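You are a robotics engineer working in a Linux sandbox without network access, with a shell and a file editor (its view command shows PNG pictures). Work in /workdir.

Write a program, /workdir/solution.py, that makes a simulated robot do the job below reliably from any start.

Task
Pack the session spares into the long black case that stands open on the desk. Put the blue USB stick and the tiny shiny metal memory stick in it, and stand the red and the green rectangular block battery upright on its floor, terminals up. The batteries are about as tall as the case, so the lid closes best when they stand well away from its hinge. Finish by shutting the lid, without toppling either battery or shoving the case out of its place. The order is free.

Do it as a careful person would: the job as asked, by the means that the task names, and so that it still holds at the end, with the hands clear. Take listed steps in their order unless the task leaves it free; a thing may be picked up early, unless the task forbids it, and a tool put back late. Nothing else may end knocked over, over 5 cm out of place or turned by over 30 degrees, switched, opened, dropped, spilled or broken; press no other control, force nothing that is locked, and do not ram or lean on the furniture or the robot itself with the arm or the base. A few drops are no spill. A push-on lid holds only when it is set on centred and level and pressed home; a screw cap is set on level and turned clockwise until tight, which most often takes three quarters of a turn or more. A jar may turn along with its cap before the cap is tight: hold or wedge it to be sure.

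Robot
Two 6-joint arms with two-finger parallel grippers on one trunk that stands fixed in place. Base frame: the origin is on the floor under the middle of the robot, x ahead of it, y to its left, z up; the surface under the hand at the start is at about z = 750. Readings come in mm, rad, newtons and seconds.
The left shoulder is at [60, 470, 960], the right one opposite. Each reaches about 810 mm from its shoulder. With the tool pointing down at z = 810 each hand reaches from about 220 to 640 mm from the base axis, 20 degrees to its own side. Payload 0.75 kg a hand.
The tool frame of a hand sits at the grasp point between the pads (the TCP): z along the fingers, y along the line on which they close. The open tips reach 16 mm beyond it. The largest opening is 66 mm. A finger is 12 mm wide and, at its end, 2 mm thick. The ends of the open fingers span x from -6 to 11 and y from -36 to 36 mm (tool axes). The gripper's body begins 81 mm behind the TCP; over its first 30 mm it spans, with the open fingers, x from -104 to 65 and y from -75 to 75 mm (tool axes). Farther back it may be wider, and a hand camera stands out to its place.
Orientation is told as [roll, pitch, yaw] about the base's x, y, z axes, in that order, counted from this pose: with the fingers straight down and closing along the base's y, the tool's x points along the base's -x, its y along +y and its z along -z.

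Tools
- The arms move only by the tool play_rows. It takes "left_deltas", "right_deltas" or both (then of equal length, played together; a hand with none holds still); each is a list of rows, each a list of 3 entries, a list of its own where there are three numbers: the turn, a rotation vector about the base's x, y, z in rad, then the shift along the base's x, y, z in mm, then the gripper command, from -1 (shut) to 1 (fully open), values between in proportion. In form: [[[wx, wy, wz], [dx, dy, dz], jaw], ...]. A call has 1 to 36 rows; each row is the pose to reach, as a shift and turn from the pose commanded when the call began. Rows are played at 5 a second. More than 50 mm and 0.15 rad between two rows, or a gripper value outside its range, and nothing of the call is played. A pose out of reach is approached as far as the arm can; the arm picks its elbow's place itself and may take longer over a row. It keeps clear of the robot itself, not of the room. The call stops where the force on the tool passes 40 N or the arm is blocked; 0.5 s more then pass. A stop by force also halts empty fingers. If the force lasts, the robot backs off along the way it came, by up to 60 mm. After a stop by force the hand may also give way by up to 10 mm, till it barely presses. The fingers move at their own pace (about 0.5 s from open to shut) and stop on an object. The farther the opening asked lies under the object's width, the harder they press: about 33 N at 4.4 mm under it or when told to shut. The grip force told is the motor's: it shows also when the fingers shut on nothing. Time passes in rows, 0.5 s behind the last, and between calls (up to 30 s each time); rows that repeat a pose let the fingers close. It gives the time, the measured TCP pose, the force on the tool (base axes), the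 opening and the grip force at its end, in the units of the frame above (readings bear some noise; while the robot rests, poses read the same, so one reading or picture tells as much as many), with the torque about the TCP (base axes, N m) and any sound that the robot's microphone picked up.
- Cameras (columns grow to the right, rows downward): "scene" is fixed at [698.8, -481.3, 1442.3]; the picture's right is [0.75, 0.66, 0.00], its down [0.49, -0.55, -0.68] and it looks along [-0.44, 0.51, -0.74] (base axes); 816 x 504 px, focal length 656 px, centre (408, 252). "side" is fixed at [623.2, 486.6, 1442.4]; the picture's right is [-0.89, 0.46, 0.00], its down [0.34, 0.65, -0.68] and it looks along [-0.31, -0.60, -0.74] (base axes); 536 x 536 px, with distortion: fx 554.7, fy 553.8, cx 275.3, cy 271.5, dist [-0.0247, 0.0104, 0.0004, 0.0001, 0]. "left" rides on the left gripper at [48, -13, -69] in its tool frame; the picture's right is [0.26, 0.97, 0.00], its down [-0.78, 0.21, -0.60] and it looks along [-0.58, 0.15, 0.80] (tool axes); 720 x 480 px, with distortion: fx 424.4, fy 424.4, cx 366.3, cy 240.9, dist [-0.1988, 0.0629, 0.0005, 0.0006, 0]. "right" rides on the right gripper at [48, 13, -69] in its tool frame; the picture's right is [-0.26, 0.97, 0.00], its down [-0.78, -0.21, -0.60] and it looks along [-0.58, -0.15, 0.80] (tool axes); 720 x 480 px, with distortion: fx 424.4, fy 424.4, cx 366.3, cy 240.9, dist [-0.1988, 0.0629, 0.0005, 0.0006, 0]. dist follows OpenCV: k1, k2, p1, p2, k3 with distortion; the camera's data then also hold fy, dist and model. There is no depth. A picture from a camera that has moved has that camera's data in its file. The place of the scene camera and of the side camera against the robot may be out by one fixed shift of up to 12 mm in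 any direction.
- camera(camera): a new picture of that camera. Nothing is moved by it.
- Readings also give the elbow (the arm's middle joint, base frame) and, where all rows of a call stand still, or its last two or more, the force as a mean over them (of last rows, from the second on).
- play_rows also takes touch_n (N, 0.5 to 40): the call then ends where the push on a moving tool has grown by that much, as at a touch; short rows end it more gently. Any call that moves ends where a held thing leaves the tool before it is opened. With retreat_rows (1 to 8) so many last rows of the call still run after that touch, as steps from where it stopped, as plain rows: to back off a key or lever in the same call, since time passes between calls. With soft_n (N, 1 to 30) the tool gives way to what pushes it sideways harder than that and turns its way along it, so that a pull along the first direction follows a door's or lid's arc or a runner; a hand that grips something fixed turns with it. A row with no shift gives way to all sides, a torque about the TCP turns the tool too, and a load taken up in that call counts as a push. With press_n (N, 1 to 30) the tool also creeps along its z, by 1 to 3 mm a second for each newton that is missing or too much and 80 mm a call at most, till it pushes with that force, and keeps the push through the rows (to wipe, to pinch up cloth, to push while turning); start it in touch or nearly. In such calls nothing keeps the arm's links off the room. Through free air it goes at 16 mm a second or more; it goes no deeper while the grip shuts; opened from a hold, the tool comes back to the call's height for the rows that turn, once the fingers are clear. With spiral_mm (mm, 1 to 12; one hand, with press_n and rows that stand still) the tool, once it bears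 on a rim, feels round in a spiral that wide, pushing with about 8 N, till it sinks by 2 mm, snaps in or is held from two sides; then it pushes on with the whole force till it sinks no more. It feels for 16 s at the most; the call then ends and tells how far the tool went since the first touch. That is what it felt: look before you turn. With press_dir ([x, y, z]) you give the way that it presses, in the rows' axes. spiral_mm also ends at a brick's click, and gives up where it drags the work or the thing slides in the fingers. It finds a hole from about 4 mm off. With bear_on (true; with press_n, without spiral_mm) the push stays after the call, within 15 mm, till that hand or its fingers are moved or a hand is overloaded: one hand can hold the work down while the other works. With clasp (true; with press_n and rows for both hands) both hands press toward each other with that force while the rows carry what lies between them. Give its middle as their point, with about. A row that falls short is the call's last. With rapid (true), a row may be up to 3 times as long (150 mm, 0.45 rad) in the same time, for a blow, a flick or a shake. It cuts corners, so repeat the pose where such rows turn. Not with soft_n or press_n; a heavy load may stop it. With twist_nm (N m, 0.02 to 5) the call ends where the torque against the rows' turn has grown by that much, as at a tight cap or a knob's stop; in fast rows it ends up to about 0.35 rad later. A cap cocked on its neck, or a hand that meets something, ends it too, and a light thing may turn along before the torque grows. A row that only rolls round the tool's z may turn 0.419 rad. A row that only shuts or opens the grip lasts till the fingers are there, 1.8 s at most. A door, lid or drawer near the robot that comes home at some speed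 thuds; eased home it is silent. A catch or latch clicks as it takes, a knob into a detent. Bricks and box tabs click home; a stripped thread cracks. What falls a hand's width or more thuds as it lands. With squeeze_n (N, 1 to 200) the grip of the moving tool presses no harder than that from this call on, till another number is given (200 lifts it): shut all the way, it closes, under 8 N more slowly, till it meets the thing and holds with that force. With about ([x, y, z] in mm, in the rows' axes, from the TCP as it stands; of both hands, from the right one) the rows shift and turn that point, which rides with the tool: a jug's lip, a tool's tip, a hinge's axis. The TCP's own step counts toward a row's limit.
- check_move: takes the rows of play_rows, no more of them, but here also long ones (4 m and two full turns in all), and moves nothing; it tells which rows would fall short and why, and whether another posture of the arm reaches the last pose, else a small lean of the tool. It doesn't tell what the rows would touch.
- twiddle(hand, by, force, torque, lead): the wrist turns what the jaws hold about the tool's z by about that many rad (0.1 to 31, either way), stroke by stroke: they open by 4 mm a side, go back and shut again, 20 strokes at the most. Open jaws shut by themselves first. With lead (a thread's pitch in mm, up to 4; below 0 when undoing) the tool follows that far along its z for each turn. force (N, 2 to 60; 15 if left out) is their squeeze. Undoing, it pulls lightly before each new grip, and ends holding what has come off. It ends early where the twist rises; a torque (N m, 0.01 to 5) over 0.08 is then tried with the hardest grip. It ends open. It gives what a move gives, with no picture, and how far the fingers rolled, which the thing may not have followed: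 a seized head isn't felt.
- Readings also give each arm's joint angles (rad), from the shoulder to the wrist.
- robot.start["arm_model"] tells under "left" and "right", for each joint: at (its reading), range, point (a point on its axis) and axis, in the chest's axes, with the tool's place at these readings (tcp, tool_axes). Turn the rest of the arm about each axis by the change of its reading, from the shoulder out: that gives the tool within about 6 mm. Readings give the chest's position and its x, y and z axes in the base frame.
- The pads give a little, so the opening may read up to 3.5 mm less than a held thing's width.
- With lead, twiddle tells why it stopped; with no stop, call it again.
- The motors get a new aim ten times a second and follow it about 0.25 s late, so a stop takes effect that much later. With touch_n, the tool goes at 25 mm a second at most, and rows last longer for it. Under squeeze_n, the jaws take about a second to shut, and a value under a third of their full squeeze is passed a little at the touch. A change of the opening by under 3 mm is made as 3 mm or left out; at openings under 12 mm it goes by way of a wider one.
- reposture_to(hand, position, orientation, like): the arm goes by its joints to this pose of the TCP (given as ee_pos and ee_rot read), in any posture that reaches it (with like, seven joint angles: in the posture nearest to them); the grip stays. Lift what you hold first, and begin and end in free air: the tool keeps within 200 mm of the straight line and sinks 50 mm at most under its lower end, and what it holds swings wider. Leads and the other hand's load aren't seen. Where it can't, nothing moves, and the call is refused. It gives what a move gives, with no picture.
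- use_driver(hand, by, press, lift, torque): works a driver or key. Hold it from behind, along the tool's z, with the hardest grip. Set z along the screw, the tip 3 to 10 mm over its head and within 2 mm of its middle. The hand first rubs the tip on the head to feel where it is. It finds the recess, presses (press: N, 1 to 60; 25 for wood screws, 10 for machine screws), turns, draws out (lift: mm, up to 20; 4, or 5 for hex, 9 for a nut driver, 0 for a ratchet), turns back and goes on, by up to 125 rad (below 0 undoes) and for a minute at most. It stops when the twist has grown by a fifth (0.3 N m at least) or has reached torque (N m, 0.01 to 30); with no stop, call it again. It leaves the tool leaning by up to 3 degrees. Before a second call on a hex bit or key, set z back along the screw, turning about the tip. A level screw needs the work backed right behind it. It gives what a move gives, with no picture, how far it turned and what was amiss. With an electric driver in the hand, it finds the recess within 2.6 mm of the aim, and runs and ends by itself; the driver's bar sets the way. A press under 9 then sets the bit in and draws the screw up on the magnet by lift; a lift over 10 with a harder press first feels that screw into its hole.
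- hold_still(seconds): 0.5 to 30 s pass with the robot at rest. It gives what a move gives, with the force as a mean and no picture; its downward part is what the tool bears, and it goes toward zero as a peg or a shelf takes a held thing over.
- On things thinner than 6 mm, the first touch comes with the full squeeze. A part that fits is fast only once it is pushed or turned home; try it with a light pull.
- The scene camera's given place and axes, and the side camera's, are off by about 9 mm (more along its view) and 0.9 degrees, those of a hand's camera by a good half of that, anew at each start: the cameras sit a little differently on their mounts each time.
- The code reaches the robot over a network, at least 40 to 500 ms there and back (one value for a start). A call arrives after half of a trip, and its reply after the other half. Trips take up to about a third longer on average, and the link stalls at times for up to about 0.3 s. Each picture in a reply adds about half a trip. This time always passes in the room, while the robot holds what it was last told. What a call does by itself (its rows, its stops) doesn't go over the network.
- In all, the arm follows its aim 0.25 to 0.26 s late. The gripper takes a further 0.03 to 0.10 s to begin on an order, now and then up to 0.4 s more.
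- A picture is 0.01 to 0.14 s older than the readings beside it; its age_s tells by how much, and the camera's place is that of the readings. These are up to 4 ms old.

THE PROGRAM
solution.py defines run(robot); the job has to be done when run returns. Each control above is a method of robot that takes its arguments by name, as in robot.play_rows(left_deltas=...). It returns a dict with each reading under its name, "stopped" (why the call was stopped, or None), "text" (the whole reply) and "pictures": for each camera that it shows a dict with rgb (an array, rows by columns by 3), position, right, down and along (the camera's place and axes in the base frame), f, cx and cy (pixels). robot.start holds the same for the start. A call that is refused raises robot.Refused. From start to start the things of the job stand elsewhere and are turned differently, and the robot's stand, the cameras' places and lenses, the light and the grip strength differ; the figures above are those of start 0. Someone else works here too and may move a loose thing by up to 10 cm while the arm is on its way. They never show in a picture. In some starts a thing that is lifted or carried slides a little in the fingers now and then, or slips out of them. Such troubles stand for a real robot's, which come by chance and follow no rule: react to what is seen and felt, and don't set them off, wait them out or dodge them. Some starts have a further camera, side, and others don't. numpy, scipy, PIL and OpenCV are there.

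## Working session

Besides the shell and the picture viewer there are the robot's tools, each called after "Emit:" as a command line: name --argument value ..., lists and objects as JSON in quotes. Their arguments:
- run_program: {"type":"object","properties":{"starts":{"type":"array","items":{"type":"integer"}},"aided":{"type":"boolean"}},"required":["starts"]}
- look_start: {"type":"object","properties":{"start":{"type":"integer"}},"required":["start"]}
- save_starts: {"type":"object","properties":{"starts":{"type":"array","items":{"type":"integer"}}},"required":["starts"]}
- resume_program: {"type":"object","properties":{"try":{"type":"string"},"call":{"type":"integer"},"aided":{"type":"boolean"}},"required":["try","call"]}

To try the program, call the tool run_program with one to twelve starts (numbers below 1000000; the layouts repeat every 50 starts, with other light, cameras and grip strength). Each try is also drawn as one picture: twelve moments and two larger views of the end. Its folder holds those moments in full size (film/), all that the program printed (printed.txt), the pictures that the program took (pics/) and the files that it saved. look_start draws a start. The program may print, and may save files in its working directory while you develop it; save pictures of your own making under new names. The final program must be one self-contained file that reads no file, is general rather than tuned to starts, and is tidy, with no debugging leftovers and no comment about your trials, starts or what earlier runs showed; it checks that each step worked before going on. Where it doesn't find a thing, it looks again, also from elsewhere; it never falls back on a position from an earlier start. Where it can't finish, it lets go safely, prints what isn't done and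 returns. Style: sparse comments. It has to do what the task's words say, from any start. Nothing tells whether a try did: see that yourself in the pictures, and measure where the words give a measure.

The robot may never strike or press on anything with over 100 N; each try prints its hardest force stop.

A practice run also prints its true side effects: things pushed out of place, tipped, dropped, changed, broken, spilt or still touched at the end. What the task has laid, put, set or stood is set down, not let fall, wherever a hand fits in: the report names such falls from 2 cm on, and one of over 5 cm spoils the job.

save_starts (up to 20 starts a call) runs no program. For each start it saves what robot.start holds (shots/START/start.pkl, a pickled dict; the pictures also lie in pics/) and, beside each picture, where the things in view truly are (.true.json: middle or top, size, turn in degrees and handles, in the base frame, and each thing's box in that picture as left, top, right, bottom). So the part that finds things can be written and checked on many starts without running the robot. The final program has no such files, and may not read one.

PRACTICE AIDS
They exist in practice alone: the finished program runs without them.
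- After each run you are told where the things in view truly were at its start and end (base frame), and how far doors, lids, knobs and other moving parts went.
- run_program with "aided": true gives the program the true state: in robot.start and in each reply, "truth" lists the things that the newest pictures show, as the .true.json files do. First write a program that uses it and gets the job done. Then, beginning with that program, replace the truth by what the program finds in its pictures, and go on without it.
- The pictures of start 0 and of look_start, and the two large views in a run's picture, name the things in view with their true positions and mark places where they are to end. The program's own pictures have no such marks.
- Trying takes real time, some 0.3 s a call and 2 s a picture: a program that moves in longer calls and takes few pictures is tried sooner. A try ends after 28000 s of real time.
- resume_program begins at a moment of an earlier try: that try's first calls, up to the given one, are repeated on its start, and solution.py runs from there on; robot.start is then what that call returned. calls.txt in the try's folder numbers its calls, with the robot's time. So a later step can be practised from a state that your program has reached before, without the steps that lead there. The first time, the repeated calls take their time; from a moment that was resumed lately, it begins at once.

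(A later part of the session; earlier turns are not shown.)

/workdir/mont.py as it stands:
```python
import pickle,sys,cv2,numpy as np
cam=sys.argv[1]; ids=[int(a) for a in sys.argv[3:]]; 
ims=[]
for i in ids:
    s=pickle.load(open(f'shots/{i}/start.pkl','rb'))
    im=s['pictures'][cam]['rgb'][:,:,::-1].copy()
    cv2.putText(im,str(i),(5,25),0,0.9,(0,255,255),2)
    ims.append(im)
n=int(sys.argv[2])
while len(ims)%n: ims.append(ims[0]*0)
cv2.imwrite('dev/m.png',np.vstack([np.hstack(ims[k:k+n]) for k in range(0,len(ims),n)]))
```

View /workdir/dev/m1.png

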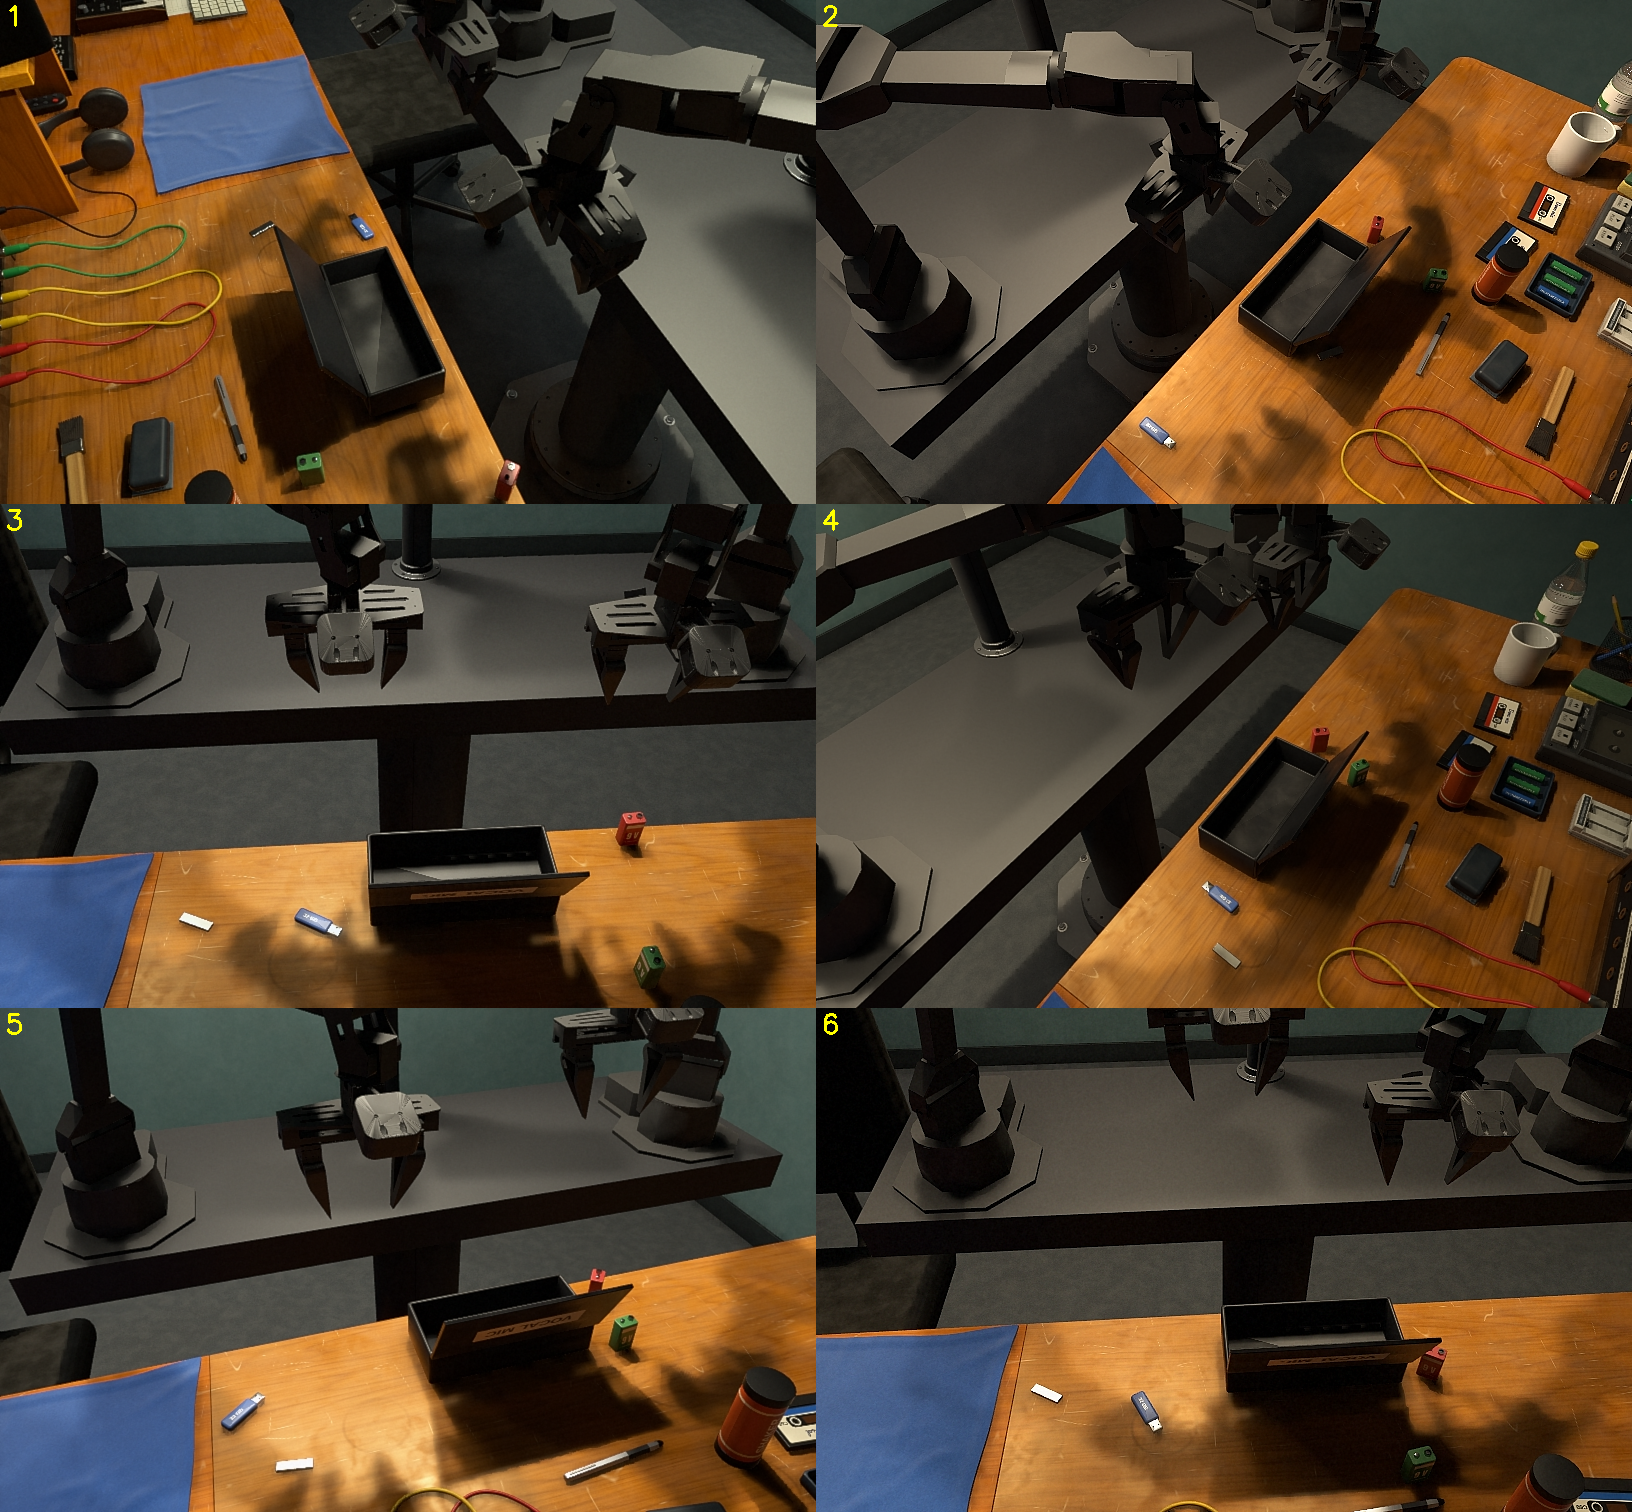

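View /workdir/dev/m2.png

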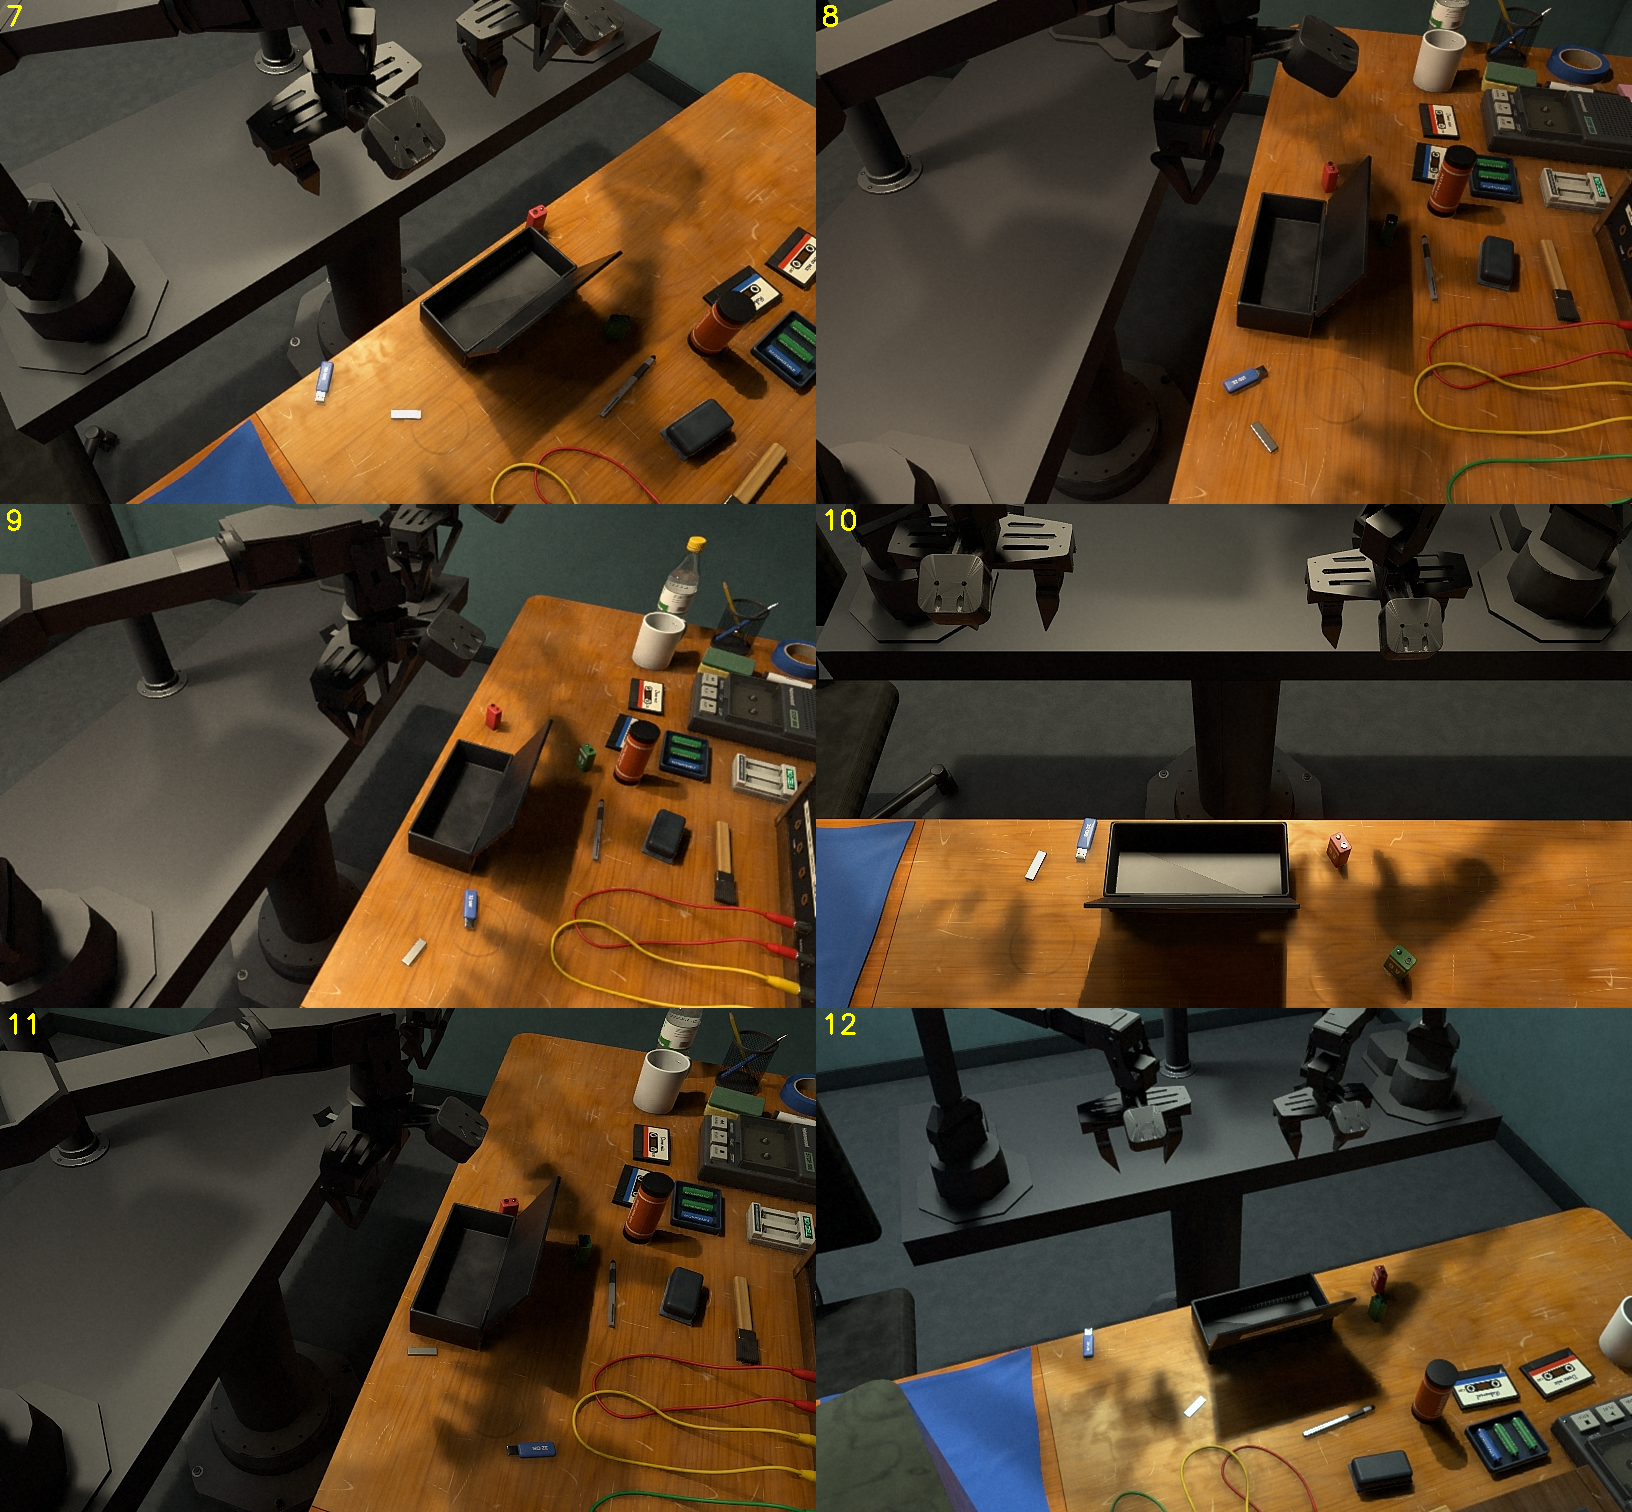

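```bash
cd /workdir; python3 mont.py right 2 2 13 23 31; cp dev/m.png dev/m1.png; python3 mont.py scene 2 13 23 31 22;  cp dev/m.png dev/m2.png
python3 - <<'E'
import pickle,numpy as np
np.set_printoptions(precision=3,suppress=True,linewidth=200)
from scipy.spatial.transform import Rotation as R
for i in range(40):
    s=pickle.load(open(f'/workdir/shots/{i}/start.pkl','rb'))
    o=f'{i} {list(s["pictures"])[3:]} '
    for h in('left','right'):
        p=s['pictures'][h]
        Rt=R.from_euler('xyz',s[h+'_ee_rot']).as_matrix()@np.diag([-1,1,-1])
        o+=f" {Rt.T@(p['position']-s[h+'_ee_pos'])} {Rt.T@p['along']} {p['f']} {p['cx']} {p['rgb'].shape[:2]}"
    print(o, p.get('dist'), s['pictures']['scene']['f'], s['pictures']['scene'].get('dist'))
E
```

```text
0 ['side']  [ 48.263 -11.87  -69.574] [-0.577  0.151  0.803] 424.4 366.3 (480, 720) [ 48.755  12.641 -68.804] [-0.576 -0.155  0.803] 424.4 366.3 (480, 720) [-0.199  0.063  0.001  0.001  0.   ] 655.8 None
1 ['side']  [ 47.159 -13.468 -69.596] [-0.576  0.153  0.803] 424.4 366.3 (480, 720) [ 46.742  12.886 -69.14 ] [-0.576 -0.152  0.804] 424.4 366.3 (480, 720) [-0.199  0.063  0.001  0.001  0.   ] 662.3 None
2 ['side']  [ 47.504 -11.358 -69.717] [-0.577  0.152  0.802] 424.4 366.3 (480, 720) [ 48.422  13.28  -68.989] [-0.578 -0.152  0.802] 424.4 366.3 (480, 720) [-0.199  0.063  0.001  0.001  0.   ] 574.0 None
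3 ['side']  [ 47.974 -12.107 -69.71 ] [-0.576  0.152  0.803] 424.4 366.3 (480, 720) [ 48.719  13.006 -69.191] [-0.576 -0.154  0.803] 424.4 366.3 (480, 720) [-0.199  0.063  0.001  0.001  0.   ] 692.4 None
4 ['side']  [ 48.589 -13.003 -69.795] [-0.577  0.152  0.802] 424.4 366.3 (480, 720) [ 47.846  11.67  -69.207] [-0.576 -0.152  0.804] 424.4 366.3 (480, 720) [-0.199  0.063  0.001  0.001  0.   ] 538.1 None
5 ['side']  [ 48.6   -12.211 -69.353] [-0.578  0.154  0.801] 424.4 366.3 (480, 720) [ 48.462  12.516 -68.608] [-0.577 -0.152  0.802] 424.4 366.3 (480, 720) [-0.199  0.063  0.001  0.001  0.   ] 612.2 None
6 ['side']  [ 48.264 -11.768 -69.773] [-0.577  0.154  0.802] 424.4 366.3 (480, 720) [ 48.817  13.14  -68.905] [-0.576 -0.152  0.803] 424.4 366.3 (480, 720) [-0.199  0.063  0.001  0.001  0.   ] 647.6 None
7 ['side']  [ 47.163 -11.958 -69.72 ] [-0.577  0.153  0.802] 424.4 366.3 (480, 720) [ 47.907  13.518 -68.953] [-0.576 -0.152  0.803] 424.4 366.3 (480, 720) [-0.199  0.063  0.001  0.001  0.   ] 598.4 None
8 ['side']  [ 47.448 -11.134 -69.69 ] [-0.578  0.15   0.802] 424.4 366.3 (480, 720) [ 47.471  13.691 -67.737] [-0.577 -0.152  0.803] 424.4 366.3 (480, 720) [-0.199  0.063  0.001  0.001  0.   ] 606.4 None
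9 ['side']  [ 48.119 -13.831 -69.617] [-0.577  0.152  0.802] 424.4 366.3 (480, 720) [ 47.62   11.651 -68.722] [-0.577 -0.155  0.802] 424.4 366.3 (480, 720) [-0.199  0.063  0.001  0.001  0.   ] 540.7 None
10 ['side']  [ 48.93  -13.172 -69.884] [-0.576  0.151  0.803] 424.4 366.3 (480, 720) [ 47.883  11.518 -68.849] [-0.576 -0.153  0.803] 424.4 366.3 (480, 720) [-0.199  0.063  0.001  0.001  0.   ] 682.2 None
11 ['side']  [ 48.828 -12.864 -69.723] [-0.578  0.153  0.802] 424.4 366.3 (480, 720) [ 48.758  11.477 -68.866] [-0.578 -0.152  0.802] 424.4 366.3 (480, 720) [-0.199  0.063  0.001  0.001  0.   ] 615.4 None
12 ['side']  [ 48.6   -12.263 -69.518] [-0.576  0.154  0.803] 424.4 366.3 (480, 720) [ 48.423  12.317 -69.055] [-0.577 -0.152  0.803] 424.4 366.3 (480, 720) [-0.199  0.063  0.001  0.001  0.   ] 692.4 None
13 ['side']  [ 48.205 -11.507 -69.751] [-0.577  0.154  0.802] 424.4 366.3 (480, 720) [ 46.834  12.804 -65.832] [-0.576 -0.153  0.803] 424.4 366.3 (480, 720) [-0.199  0.063  0.001  0.001  0.   ] 670.5 None
14 ['side']  [ 47.563 -11.868 -69.678] [-0.577  0.153  0.803] 424.4 366.3 (480, 720) [ 48.092  13.255 -68.99 ] [-0.577 -0.153  0.802] 424.4 366.3 (480, 720) [-0.199  0.063  0.001  0.001  0.   ] 692.4 None
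15 ['side']  [ 47.59  -13.511 -69.965] [-0.577  0.152  0.803] 424.4 366.3 (480, 720) [ 46.985  12.078 -69.184] [-0.577 -0.154  0.802] 424.4 366.3 (480, 720) [-0.199  0.063  0.001  0.001  0.   ] 552.2 None
16 ['side']  [ 48.025 -11.837 -69.405] [-0.577  0.153  0.803] 424.4 366.3 (480, 720) [ 48.615  13.411 -68.595] [-0.575 -0.153  0.804] 424.4 366.3 (480, 720) [-0.199  0.063  0.001  0.001  0.   ] 570.8 None
17 ['side']  [ 48.164 -11.828 -69.799] [-0.578  0.154  0.801] 424.4 366.3 (480, 720) [ 48.792  13.209 -68.799] [-0.579 -0.152  0.801] 424.4 366.3 (480, 720) [-0.199  0.063  0.001  0.001  0.   ] 692.4 None
18 ['side']  [ 47.889 -13.233 -69.816] [-0.578  0.152  0.802] 424.4 366.3 (480, 720) [ 46.943  11.976 -68.715] [-0.579 -0.153  0.801] 424.4 366.3 (480, 720) [-0.199  0.063  0.001  0.001  0.   ] 562.6 None
19 ['side']  [ 48.487 -11.835 -69.597] [-0.576  0.153  0.803] 424.4 366.3 (480, 720) [ 48.758  13.019 -68.761] [-0.577 -0.152  0.803] 424.4 366.3 (480, 720) [-0.199  0.063  0.001  0.001  0.   ] 692.4 None
20 ['side']  [ 46.788 -13.204 -69.71 ] [-0.576  0.152  0.803] 424.4 366.3 (480, 720) [ 46.845  13.08  -68.987] [-0.576 -0.153  0.803] 424.4 366.3 (480, 720) [-0.199  0.063  0.001  0.001  0.   ] 522.9 None
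21 ['side']  [ 48.468 -13.622 -68.931] [-0.578  0.154  0.802] 424.4 366.3 (480, 720) [ 47.959  11.276 -68.87 ] [-0.578 -0.153  0.802] 424.4 366.3 (480, 720) [-0.199  0.063  0.001  0.001  0.   ] 607.1 None
22 ['side']  [ 47.658 -13.461 -69.535] [-0.577  0.152  0.802] 424.4 366.3 (480, 720) [ 47.344  12.482 -68.779] [-0.577 -0.152  0.802] 424.4 366.3 (480, 720) [-0.199  0.063  0.001  0.001  0.   ] 692.4 None
23 ['side']  [ 48.587 -12.805 -69.593] [-0.576  0.153  0.803] 424.4 366.3 (480, 720) [ 48.323  11.917 -69.053] [-0.577 -0.153  0.802] 424.4 366.3 (480, 720) [-0.199  0.063  0.001  0.001  0.   ] 537.1 None
24 ['side']  [ 48.28  -13.67  -69.681] [-0.576  0.154  0.803] 424.4 366.3 (480, 720) [ 47.457  11.476 -68.676] [-0.577 -0.152  0.802] 424.4 366.3 (480, 720) [-0.199  0.063  0.001  0.001  0.   ] 625.0 None
25 ['side']  [ 46.521 -13.055 -69.83 ] [-0.575  0.155  0.803] 424.4 366.3 (480, 720) [ 46.762  13.173 -68.857] [-0.577 -0.152  0.803] 424.4 366.3 (480, 720) [-0.199  0.063  0.001  0.001  0.   ] 623.3 None
26 ['side']  [ 50.141 -13.63  -66.99 ] [-0.576  0.154  0.802] 424.4 366.3 (480, 720) [ 46.956  13.073 -68.993] [-0.577 -0.152  0.802] 424.4 366.3 (480, 720) [-0.199  0.063  0.001  0.001  0.   ] 692.4 None
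27 ['side']  [ 46.927 -13.174 -69.602] [-0.578  0.155  0.801] 424.4 366.3 (480, 720) [ 46.907  13.237 -68.996] [-0.577 -0.152  0.802] 424.4 366.3 (480, 720) [-0.199  0.063  0.001  0.001  0.   ] 692.4 None
28 ['side']  [ 48.464 -12.367 -69.977] [-0.576  0.154  0.803] 424.4 366.3 (480, 720) [ 48.882  11.775 -68.806] [-0.577 -0.151  0.803] 424.4 366.3 (480, 720) [-0.199  0.063  0.001  0.001  0.   ] 648.8 None
29 ['side']  [ 48.603 -12.169 -69.678] [-0.578  0.153  0.802] 424.4 366.3 (480, 720) [ 48.783  12.142 -68.998] [-0.577 -0.152  0.802] 424.4 366.3 (480, 720) [-0.199  0.063  0.001  0.001  0.   ] 576.3 None
30 ['side']  [ 48.488 -11.604 -69.682] [-0.576  0.153  0.803] 424.4 366.3 (480, 720) [ 49.132  12.877 -68.882] [-0.577 -0.152  0.802] 424.4 366.3 (480, 720) [-0.199  0.063  0.001  0.001  0.   ] 692.4 None
31 ['side']  [ 48.374 -12.023 -69.474] [-0.577  0.153  0.802] 424.4 366.3 (480, 720) [ 48.358  12.436 -69.104] [-0.577 -0.152  0.803] 424.4 366.3 (480, 720) [-0.199  0.063  0.001  0.001  0.   ] 682.7 None
32 ['side']  [ 47.021 -12.997 -69.699] [-0.576  0.154  0.803] 424.4 366.3 (480, 720) [ 47.044  13.641 -69.081] [-0.576 -0.153  0.803] 424.4 366.3 (480, 720) [-0.199  0.063  0.001  0.001  0.   ] 557.2 None
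33 ['side']  [ 46.76  -12.958 -69.635] [-0.578  0.152  0.802] 424.4 366.3 (480, 720) [ 46.67   13.263 -69.07 ] [-0.577 -0.153  0.802] 424.4 366.3 (480, 720) [-0.199  0.063  0.001  0.001  0.   ] 692.4 None
34 ['side']  [ 47.115 -12.38  -69.719] [-0.577  0.155  0.802] 424.4 366.3 (480, 720) [ 47.484  13.21  -69.105] [-0.577 -0.151  0.803] 424.4 366.3 (480, 720) [-0.199  0.063  0.001  0.001  0.   ] 630.9 None
35 ['side']  [ 47.002 -13.494 -69.918] [-0.577  0.154  0.802] 424.4 366.3 (480, 720) [ 46.557  12.572 -68.992] [-0.578 -0.152  0.802] 424.4 366.3 (480, 720) [-0.199  0.063  0.001  0.001  0.   ] 692.4 None
36 ['side']  [ 48.565 -11.797 -69.983] [-0.577  0.153  0.803] 424.4 366.3 (480, 720) [ 48.818  12.946 -68.963] [-0.576 -0.154  0.803] 424.4 366.3 (480, 720) [-0.199  0.063  0.001  0.001  0.   ] 692.4 None
37 ['side']  [ 47.287 -12.036 -69.507] [-0.577  0.152  0.802] 424.4 366.3 (480, 720) [ 48.224  13.478 -69.193] [-0.577 -0.153  0.802] 424.4 366.3 (480, 720) [-0.199  0.063  0.001  0.001  0.   ] 692.4 None
38 ['side']  [ 47.929 -11.572 -69.778] [-0.576  0.153  0.803] 424.4 366.3 (480, 720) [ 48.807  13.279 -69.076] [-0.576 -0.152  0.803] 424.4 366.3 (480, 720) [-0.199  0.063  0.001  0.001  0.   ] 692.4 None
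39 ['side']  [ 46.661 -13.465 -69.799] [-0.575  0.154  0.803] 424.4 366.3 (480, 720) [ 46.553  13.275 -68.598] [-0.575 -0.154  0.804] 424.4 366.3 (480, 720) [-0.199  0.063  0.001  0.001  0.   ] 692.4 None
```

View /workdir/dev/m1.png

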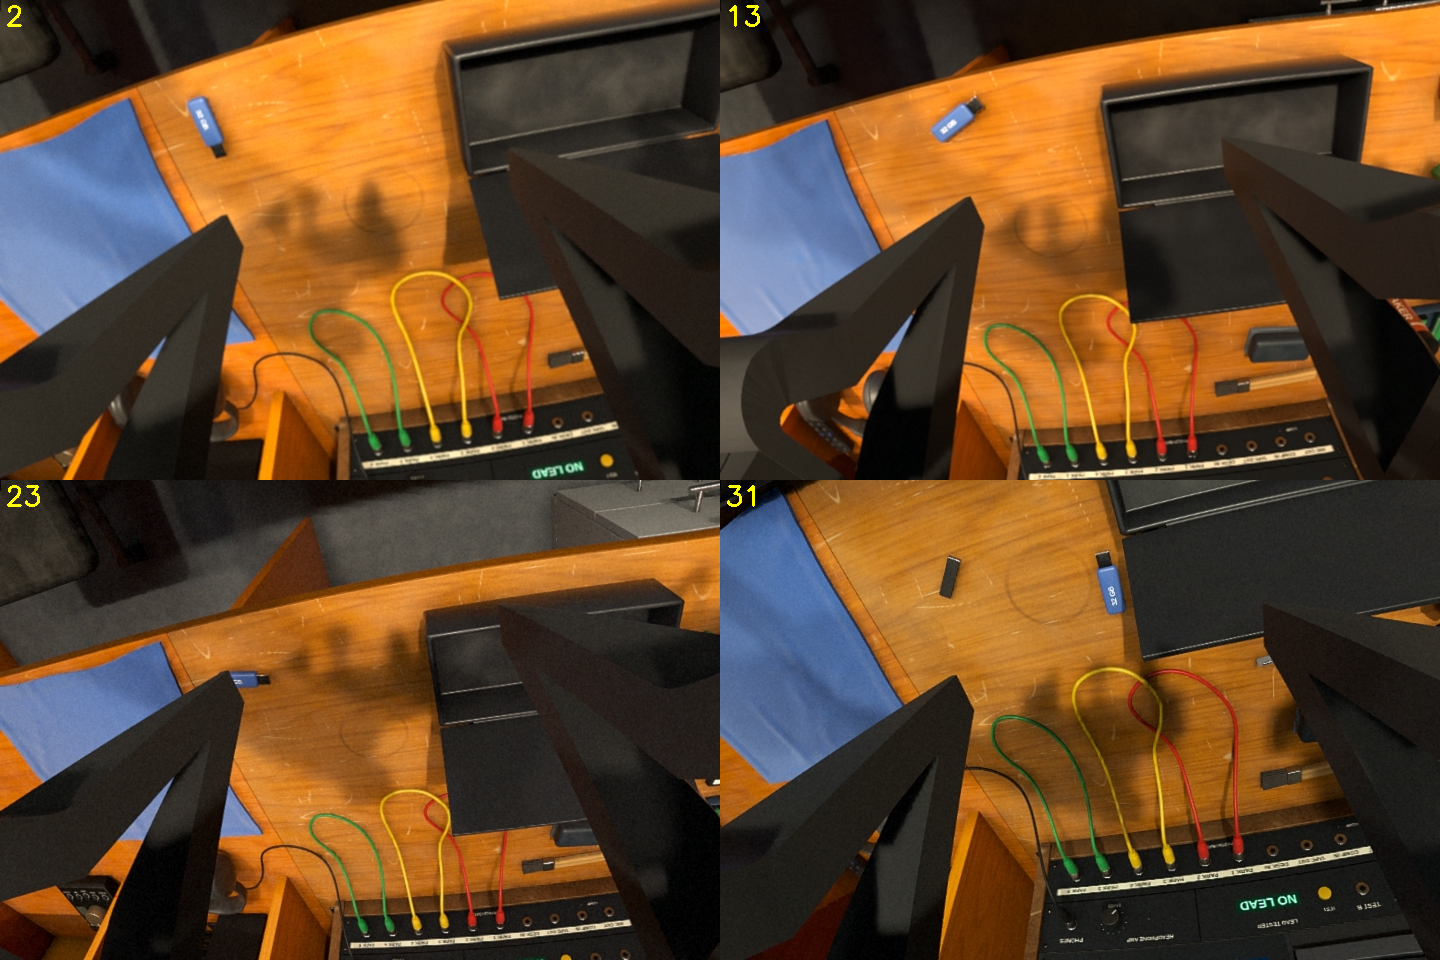

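View /workdir/dev/m2.png

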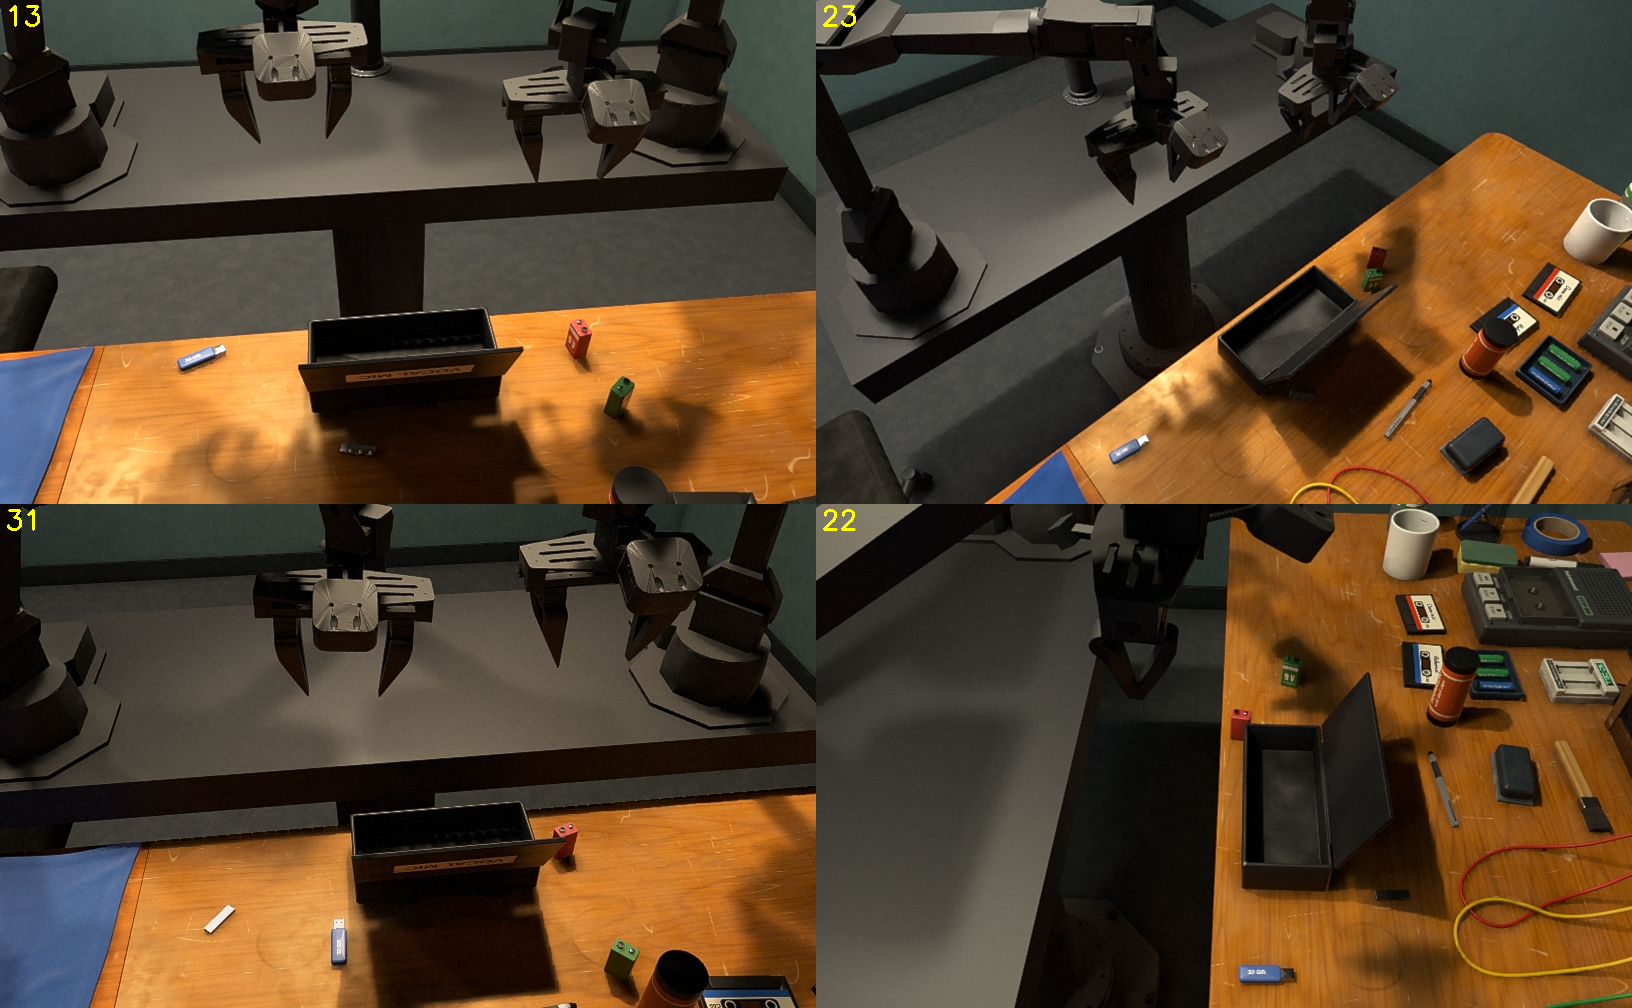

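```bash
cd /workdir; cat > devlib.py <<'E'
import json,pickle,glob,os,numpy as np,cv2
from scipy.spatial.transform import Rotation as Rot
from scipy.optimize import least_squares
np.set_printoptions(precision=2,suppress=True,linewidth=200)
def camRT(p):
    R=np.array([p['right'],p['down'],p['along']],float).T
    u,_,v=np.linalg.svd(R); return u@v,np.array(p['position'],float)
def proj(p,R,t,X):
    c=(X-t)@R; x=c[:,0]/c[:,2]; y=c[:,1]/c[:,2]
    d=p.get('dist')
    if d is not None:
        r2=x*x+y*y; k=1+d[0]*r2+d[1]*r2*r2+d[4]*r2**3
        x,y=x*k+2*d[2]*x*y+d[3]*(r2+2*x*x), y*k+d[2]*(r2+2*y*y)+2*d[3]*x*y
    return np.c_[p['f']*x+p['cx'],p.get('fy',p['f'])*y+p['cy']]
S=np.array([[a,b,c] for a in(-.5,.5) for b in(-.5,.5) for c in(-.5,.5)])
def corners(t):
    return np.array(t['centre'])+(S*t['size'])@Rot.from_euler('z',t['yaw'],degrees=True).as_matrix().T
def fit_true(p,things):
    R0,t0=camRT(p); H,W=p['rgb'].shape[:2]
    th=[t for t in things if 'size' in t and 'box' in t and t.get('tilt',0)==0 and len(t['size'])==3]
    def res(x):
        R=Rot.from_rotvec(x[:3]).as_matrix()@R0; out=[]
        for t in th:
            u=proj(p,R,t0+x[3:],corners(t)); b=np.r_[u.min(0),u.max(0)]; B=np.array(t['box'],float)
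            ok=np.array([B[0]>1,B[1]>1,B[2]<W-2,B[3]<H-2])
            out+=list((b-B)[ok])
        return np.r_[out,x[:3]/0.3,x[3:]/60]
    r=least_squares(res,np.zeros(6),loss='soft_l1',x_scale=[.01]*3+[3]*3)
    return Rot.from_rotvec(r.x[:3]).as_matrix()@R0,t0+r.x[3:],r.x,r.fun[:-6]
E
python3 - <<'E'
from devlib import *
for i in range(14):
    s=pickle.load(open(f'/workdir/shots/{i}/start.pkl','rb'))
    for h in('left','right','scene'):
        p=s['pictures'][h]; th=json.load(open(f'shots/{i}/pics/000_{h}.true.json'))['things']
        R,t,x,f=fit_true(p,th)
        o=''
        if h!='scene':
            R0,t0=camRT(p); tcp=np.array(s[h+'_ee_pos']); o=t+R@R0.T@(tcp-t0)-tcp
        print(i,h,np.degrees(x[:3]),x[3:],'tcp err',o,len(f),np.sqrt(np.mean(f**2)).round(2))
E
```

```text
0 left [-0.61 -4.34 -2.68] [-5.76 -9.45 -6.5 ] tcp err [ -0.1  -12.54  -2.78] 20 22.49
0 right [-0.32  8.5  -0.97] [62.76  7.3   7.42] tcp err [51.8   6.17  1.14] 17 24.16
0 scene [-0.77  2.04  0.64] [19.97 -1.79  7.28] tcp err  28 2.95
1 left [ 0.34  0.83 -1.57] [ 5.46 -4.71  8.2 ] tcp err [ 4.82 -5.56  7.61] 16 2.56
1 right [ 1.75 -0.46  1.37] [ -6.8  -22.3  -15.42] tcp err [ -5.96 -19.07 -15.41] 12 2.4
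1 scene [ 0.54 -0.56  0.89] [-12.44 -27.28   6.27] tcp err  22 3.52
2 left [-0.22  3.    3.55] [-0.72 -0.29  9.17] tcp err [-5.28  2.2   6.77] 19 3.5
2 right [0.46 4.69 2.21] [25.27  6.02  6.69] tcp err [19.92  8.33  2.89] 9 8.56
2 scene [0.18 1.55 1.26] [ 39.   -15.27  24.01] tcp err  32 3.0
3 left [-1.36  3.26  0.82] [5.73 9.75 6.18] tcp err [1.48 8.7  3.32] 30 14.04
3 right [0.84 2.51 1.35] [ 6.02 -7.83  6.51] tcp err [ 3.23 -5.7   4.27] 15 25.42
3 scene [-0.3   0.38  0.4 ] [ 1.86 18.31  7.27] tcp err  23 8.37
4 left [-1.12  0.95 -0.75] [ 8.77 -2.83  8.05] tcp err [ 7.77 -4.83  7.02] 25 20.45
4 right [-4.46  4.49  1.18] [36.84 -0.72 -0.69] tcp err [31.62 -5.29 -3.06] 18 16.2
4 scene [-1.19  1.33 -0.07] [ 7.64 11.95  7.21] tcp err  32 2.65
5 left [ 1.77 -2.16 -7.65] [1.11 0.48 3.5 ] tcp err [ 5.08 -4.08  5.71] 22 20.62
5 right [-7.29 -4.95  2.96] [ -9.57  30.91 -39.5 ] tcp err [ -3.05  25.17 -33.07] 10 1.1
5 scene [-1.13  0.84  1.01] [ 1.9  17.97 -4.48] tcp err  31 5.62
6 left [-3.22 -2.69 -0.17] [-19.31  -3.64  -4.79] tcp err [-16.03  -7.68  -3.04] 22 6.29
6 right [ 0.67 -1.32  3.54] [-10.37  -2.76  -8.59] tcp err [-8.05  1.11 -7.58] 20 8.65
6 scene [-0.76  0.33  1.56] [12.61 29.81 -5.83] tcp err  28 5.84
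7 left [ 0.92 -4.51 -3.96] [ -4.99  11.45 -29.03] tcp err [  1.16   9.1  -24.92] 16 3.24
7 right [-1.39  1.95  0.56] [-11.05  23.31   7.21] tcp err [-13.28  22.07   5.98] 13 2.69
7 scene [-2.31 -1.16  0.45] [11.4  -1.39 33.26] tcp err  28 2.45
8 left [-2.48  0.47 -1.27] [-8.07 13.37 -1.21] tcp err [-8.43  9.29 -2.03] 19 3.04
8 right [-0.2  -5.36  0.35] [-49.3    9.09  -4.44] tcp err [-43.09   9.17   0.31] 14 5.73
8 scene [-1.14  0.04  0.05] [25.22  2.29 21.81] tcp err  28 1.11
9 left [-0.56 -4.9  -1.89] [-15.07  12.99 -24.48] tcp err [ -8.84  10.65 -20.25] 19 5.25
9 right [-2.   -7.71 -2.99] [-48.84  30.46 -22.32] tcp err [-40.8   25.49 -14.89] 10 0.78
9 scene [-0.75  0.9   0.33] [-9.97 -0.51 13.38] tcp err  20 0.93
10 left [-0.69  2.54  3.48] [ 8.31 -3.39 -5.16] tcp err [ 4.24 -1.44 -7.39] 15 2.31
10 right [-7.38 -3.14 -1.22] [ -3.28  44.41 -24.98] tcp err [  0.01  34.76 -20.12] 14 15.94
10 scene [-0.17 -2.52 -0.07] [-38.23   1.06  24.57] tcp err  20 1.11
11 left [ 1.19 -0.91  2.62] [-3.33 -9.85 -5.67] tcp err [-2.94 -6.19 -4.58] 23 23.64
11 right [-0.66  0.01 -2.34] [  0.73  -7.27 -16.28] tcp err [  0.17 -10.03 -16.13] 14 5.47
11 scene [-0.51  0.14  0.87] [9.9  8.47 2.62] tcp err  28 2.27
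12 left [-0.38  1.71 -0.44] [12.28  5.56 11.17] tcp err [10.27  4.73  9.69] 19 23.46
12 right [ 2.88 -1.95 -2.69] [-11.08   6.63  -6.44] tcp err [-9.31  7.81 -5.39] 15 4.08
12 scene [ 0.12 -0.76  0.72] [ 8.13  8.86 12.  ] tcp err  28 1.76
13 left [ 0.82 -0.37 -2.09] [ 5.09 -3.81 -3.26] tcp err [ 5.96 -4.56 -2.79] 30 15.07
13 right [0.7  2.1  4.25] [ -1.48 -19.09  10.74] tcp err [ -3.09 -14.89   8.93] 21 11.25
13 scene [-0.04  0.23  0.06] [14.48 22.98  9.78] tcp err  28 6.52
```

```bash
cd /workdir; python3 - <<'E'
from devlib import *
for i,h in ((0,'scene'),(0,'left'),(6,'scene')):
    s=pickle.load(open(f'/workdir/shots/{i}/start.pkl','rb'))
    p=s['pictures'][h]; th=json.load(open(f'shots/{i}/pics/000_{h}.true.json'))['things']
    R,t=camRT(p)
    for a in th:
        if 'box' in a and 'size' in a:
            c=corners(a); u=proj(p,R,t,c)
            lo,hi=c.min(0),c.max(0); u2=proj(p,R,t,(lo+hi)/2+S*(hi-lo))
            print(i,h,a['name'],a['box'],np.r_[u.min(0),u.max(0)]-a['box'],np.r_[u2.min(0),u2.max(0)]-a['box'])
E
cat > solution.py <<'E'
import numpy as np, pickle, time
def run(robot):
    log=[]
    def rec(tag,r):
        log.append((tag,r)); print(tag,list(r.keys()) if len(log)<3 else '', list(r.get('pictures',{})), r.get('t'),r.get('stopped'),r.get('right_ee_pos'),r.get('right_ee_rot'),r.get('right_contact_force'),r.get('right_finger_gap'))
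        return r
    print([m for m in dir(robot) if not m.startswith('_')])
    Z=[0,0,0]
    r=rec('a',robot.play_rows(right_deltas=[[Z,Z,0.0]]*4,left_deltas=[[Z,Z,0.0]]*4))
    print(r['text'])
    r=rec('cam',robot.camera(camera='right'))
    print(r['text'])
    r=rec('b',robot.play_rows(right_deltas=[[Z,[10*k,-15*k,-10*k],-1] for k in range(1,11)]))
    r=rec('cam',robot.camera(camera='right'))
    r=rec('hold',robot.hold_still(seconds=1))
    print(r['text'])
    r=robot.check_move(right_deltas=[[Z,[300,200,-100],1]])
    print(r)
    pickle.dump(log,open('log.pkl','wb'))
E
```

```text
0 scene usb stick [466, 401, 499, 449] [-14.99  -2.79 -11.54   1.22] [-29.22  -6.84   2.26   5.76]
0 scene memory stick [332, 428, 361, 462] [-13.14  -2.36 -11.98  -0.94] [-17.03  -3.49  -8.07   0.27]
0 scene block battery [573, 226, 596, 252] [-14.75  -3.51 -10.26   7.72] [-18.25  -6.74  -6.54  11.09]
0 scene block battery [651, 216, 681, 248] [-12.1   -1.64 -10.66   0.06] [-16.24  -7.5   -6.59   6.17]
0 scene microphone case [425, 219, 588, 379] [-13.33  -3.15 -10.5    0.9 ] [-13.33  -3.15 -10.5    0.9 ]
0 scene percussion shaker [717, 243, 788, 328] [-18.32  -3.77  -8.39   5.22] [-18.32  -3.77  -8.39   5.22]
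0 scene touch stylus [647, 333, 691, 407] [-14.83  -3.01 -10.02   1.3 ] [-23.12  -3.43  -1.93   1.8 ]
0 left block battery [344, 137, 369, 189] [-30.19  18.85 -27.4   20.72] [-35.58  14.71 -21.37  24.85]
0 left block battery [420, 222, 449, 272] [-31.03  19.85 -28.43  24.33] [-35.81  17.45 -22.22  26.48]
0 left microphone case [35, 9, 333, 201] [-25.15  23.14 -25.88  13.08] [-25.15  23.14 -25.88  13.08]
0 left percussion shaker [330, 295, 375, 396] [-33.31  17.15 -26.67  23.38] [-33.31  17.15 -26.67  23.38]
0 left touch stylus [292, 279, 301, 286] [-129.2     2.95  -30.33   21.2 ] [-129.64   -3.91  -29.59   27.56]
6 scene usb stick [315, 383, 347, 426] [ 5.54  6.32 10.21 10.74] [ 4.97  4.77 10.41 12.47]
6 scene memory stick [215, 375, 247, 396] [ 5.25  9.25  7.   10.13] [ 3.18  7.25  8.39 12.23]
6 scene block battery [600, 338, 631, 373] [ 5.61 -0.88  7.93  5.79] [ 1.95 -2.09 12.31  7.05]
6 scene block battery [584, 438, 620, 476] [ 8.07  2.35 11.47  6.89] [ 6.91  2.13 12.91  7.12]
6 scene microphone case [405, 289, 592, 385] [ 5.31  3.71 10.12  7.86] [ 5.31  3.71 10.12  7.86]
6 scene percussion shaker [684, 445, 769, 504] [ 2.12  3.33 19.48 41.75] [ 2.12  3.33 19.48 41.75]
6 scene touch stylus [536, 490, 629, 504] [-13.34   2.34  11.09  20.6 ] [-15.49   2.27  14.64  20.67]
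6 scene cassette [751, 469, 816, 504] [-3.08  2.25 57.1  32.48] [-8.92 -4.88 63.35 40.76]
```

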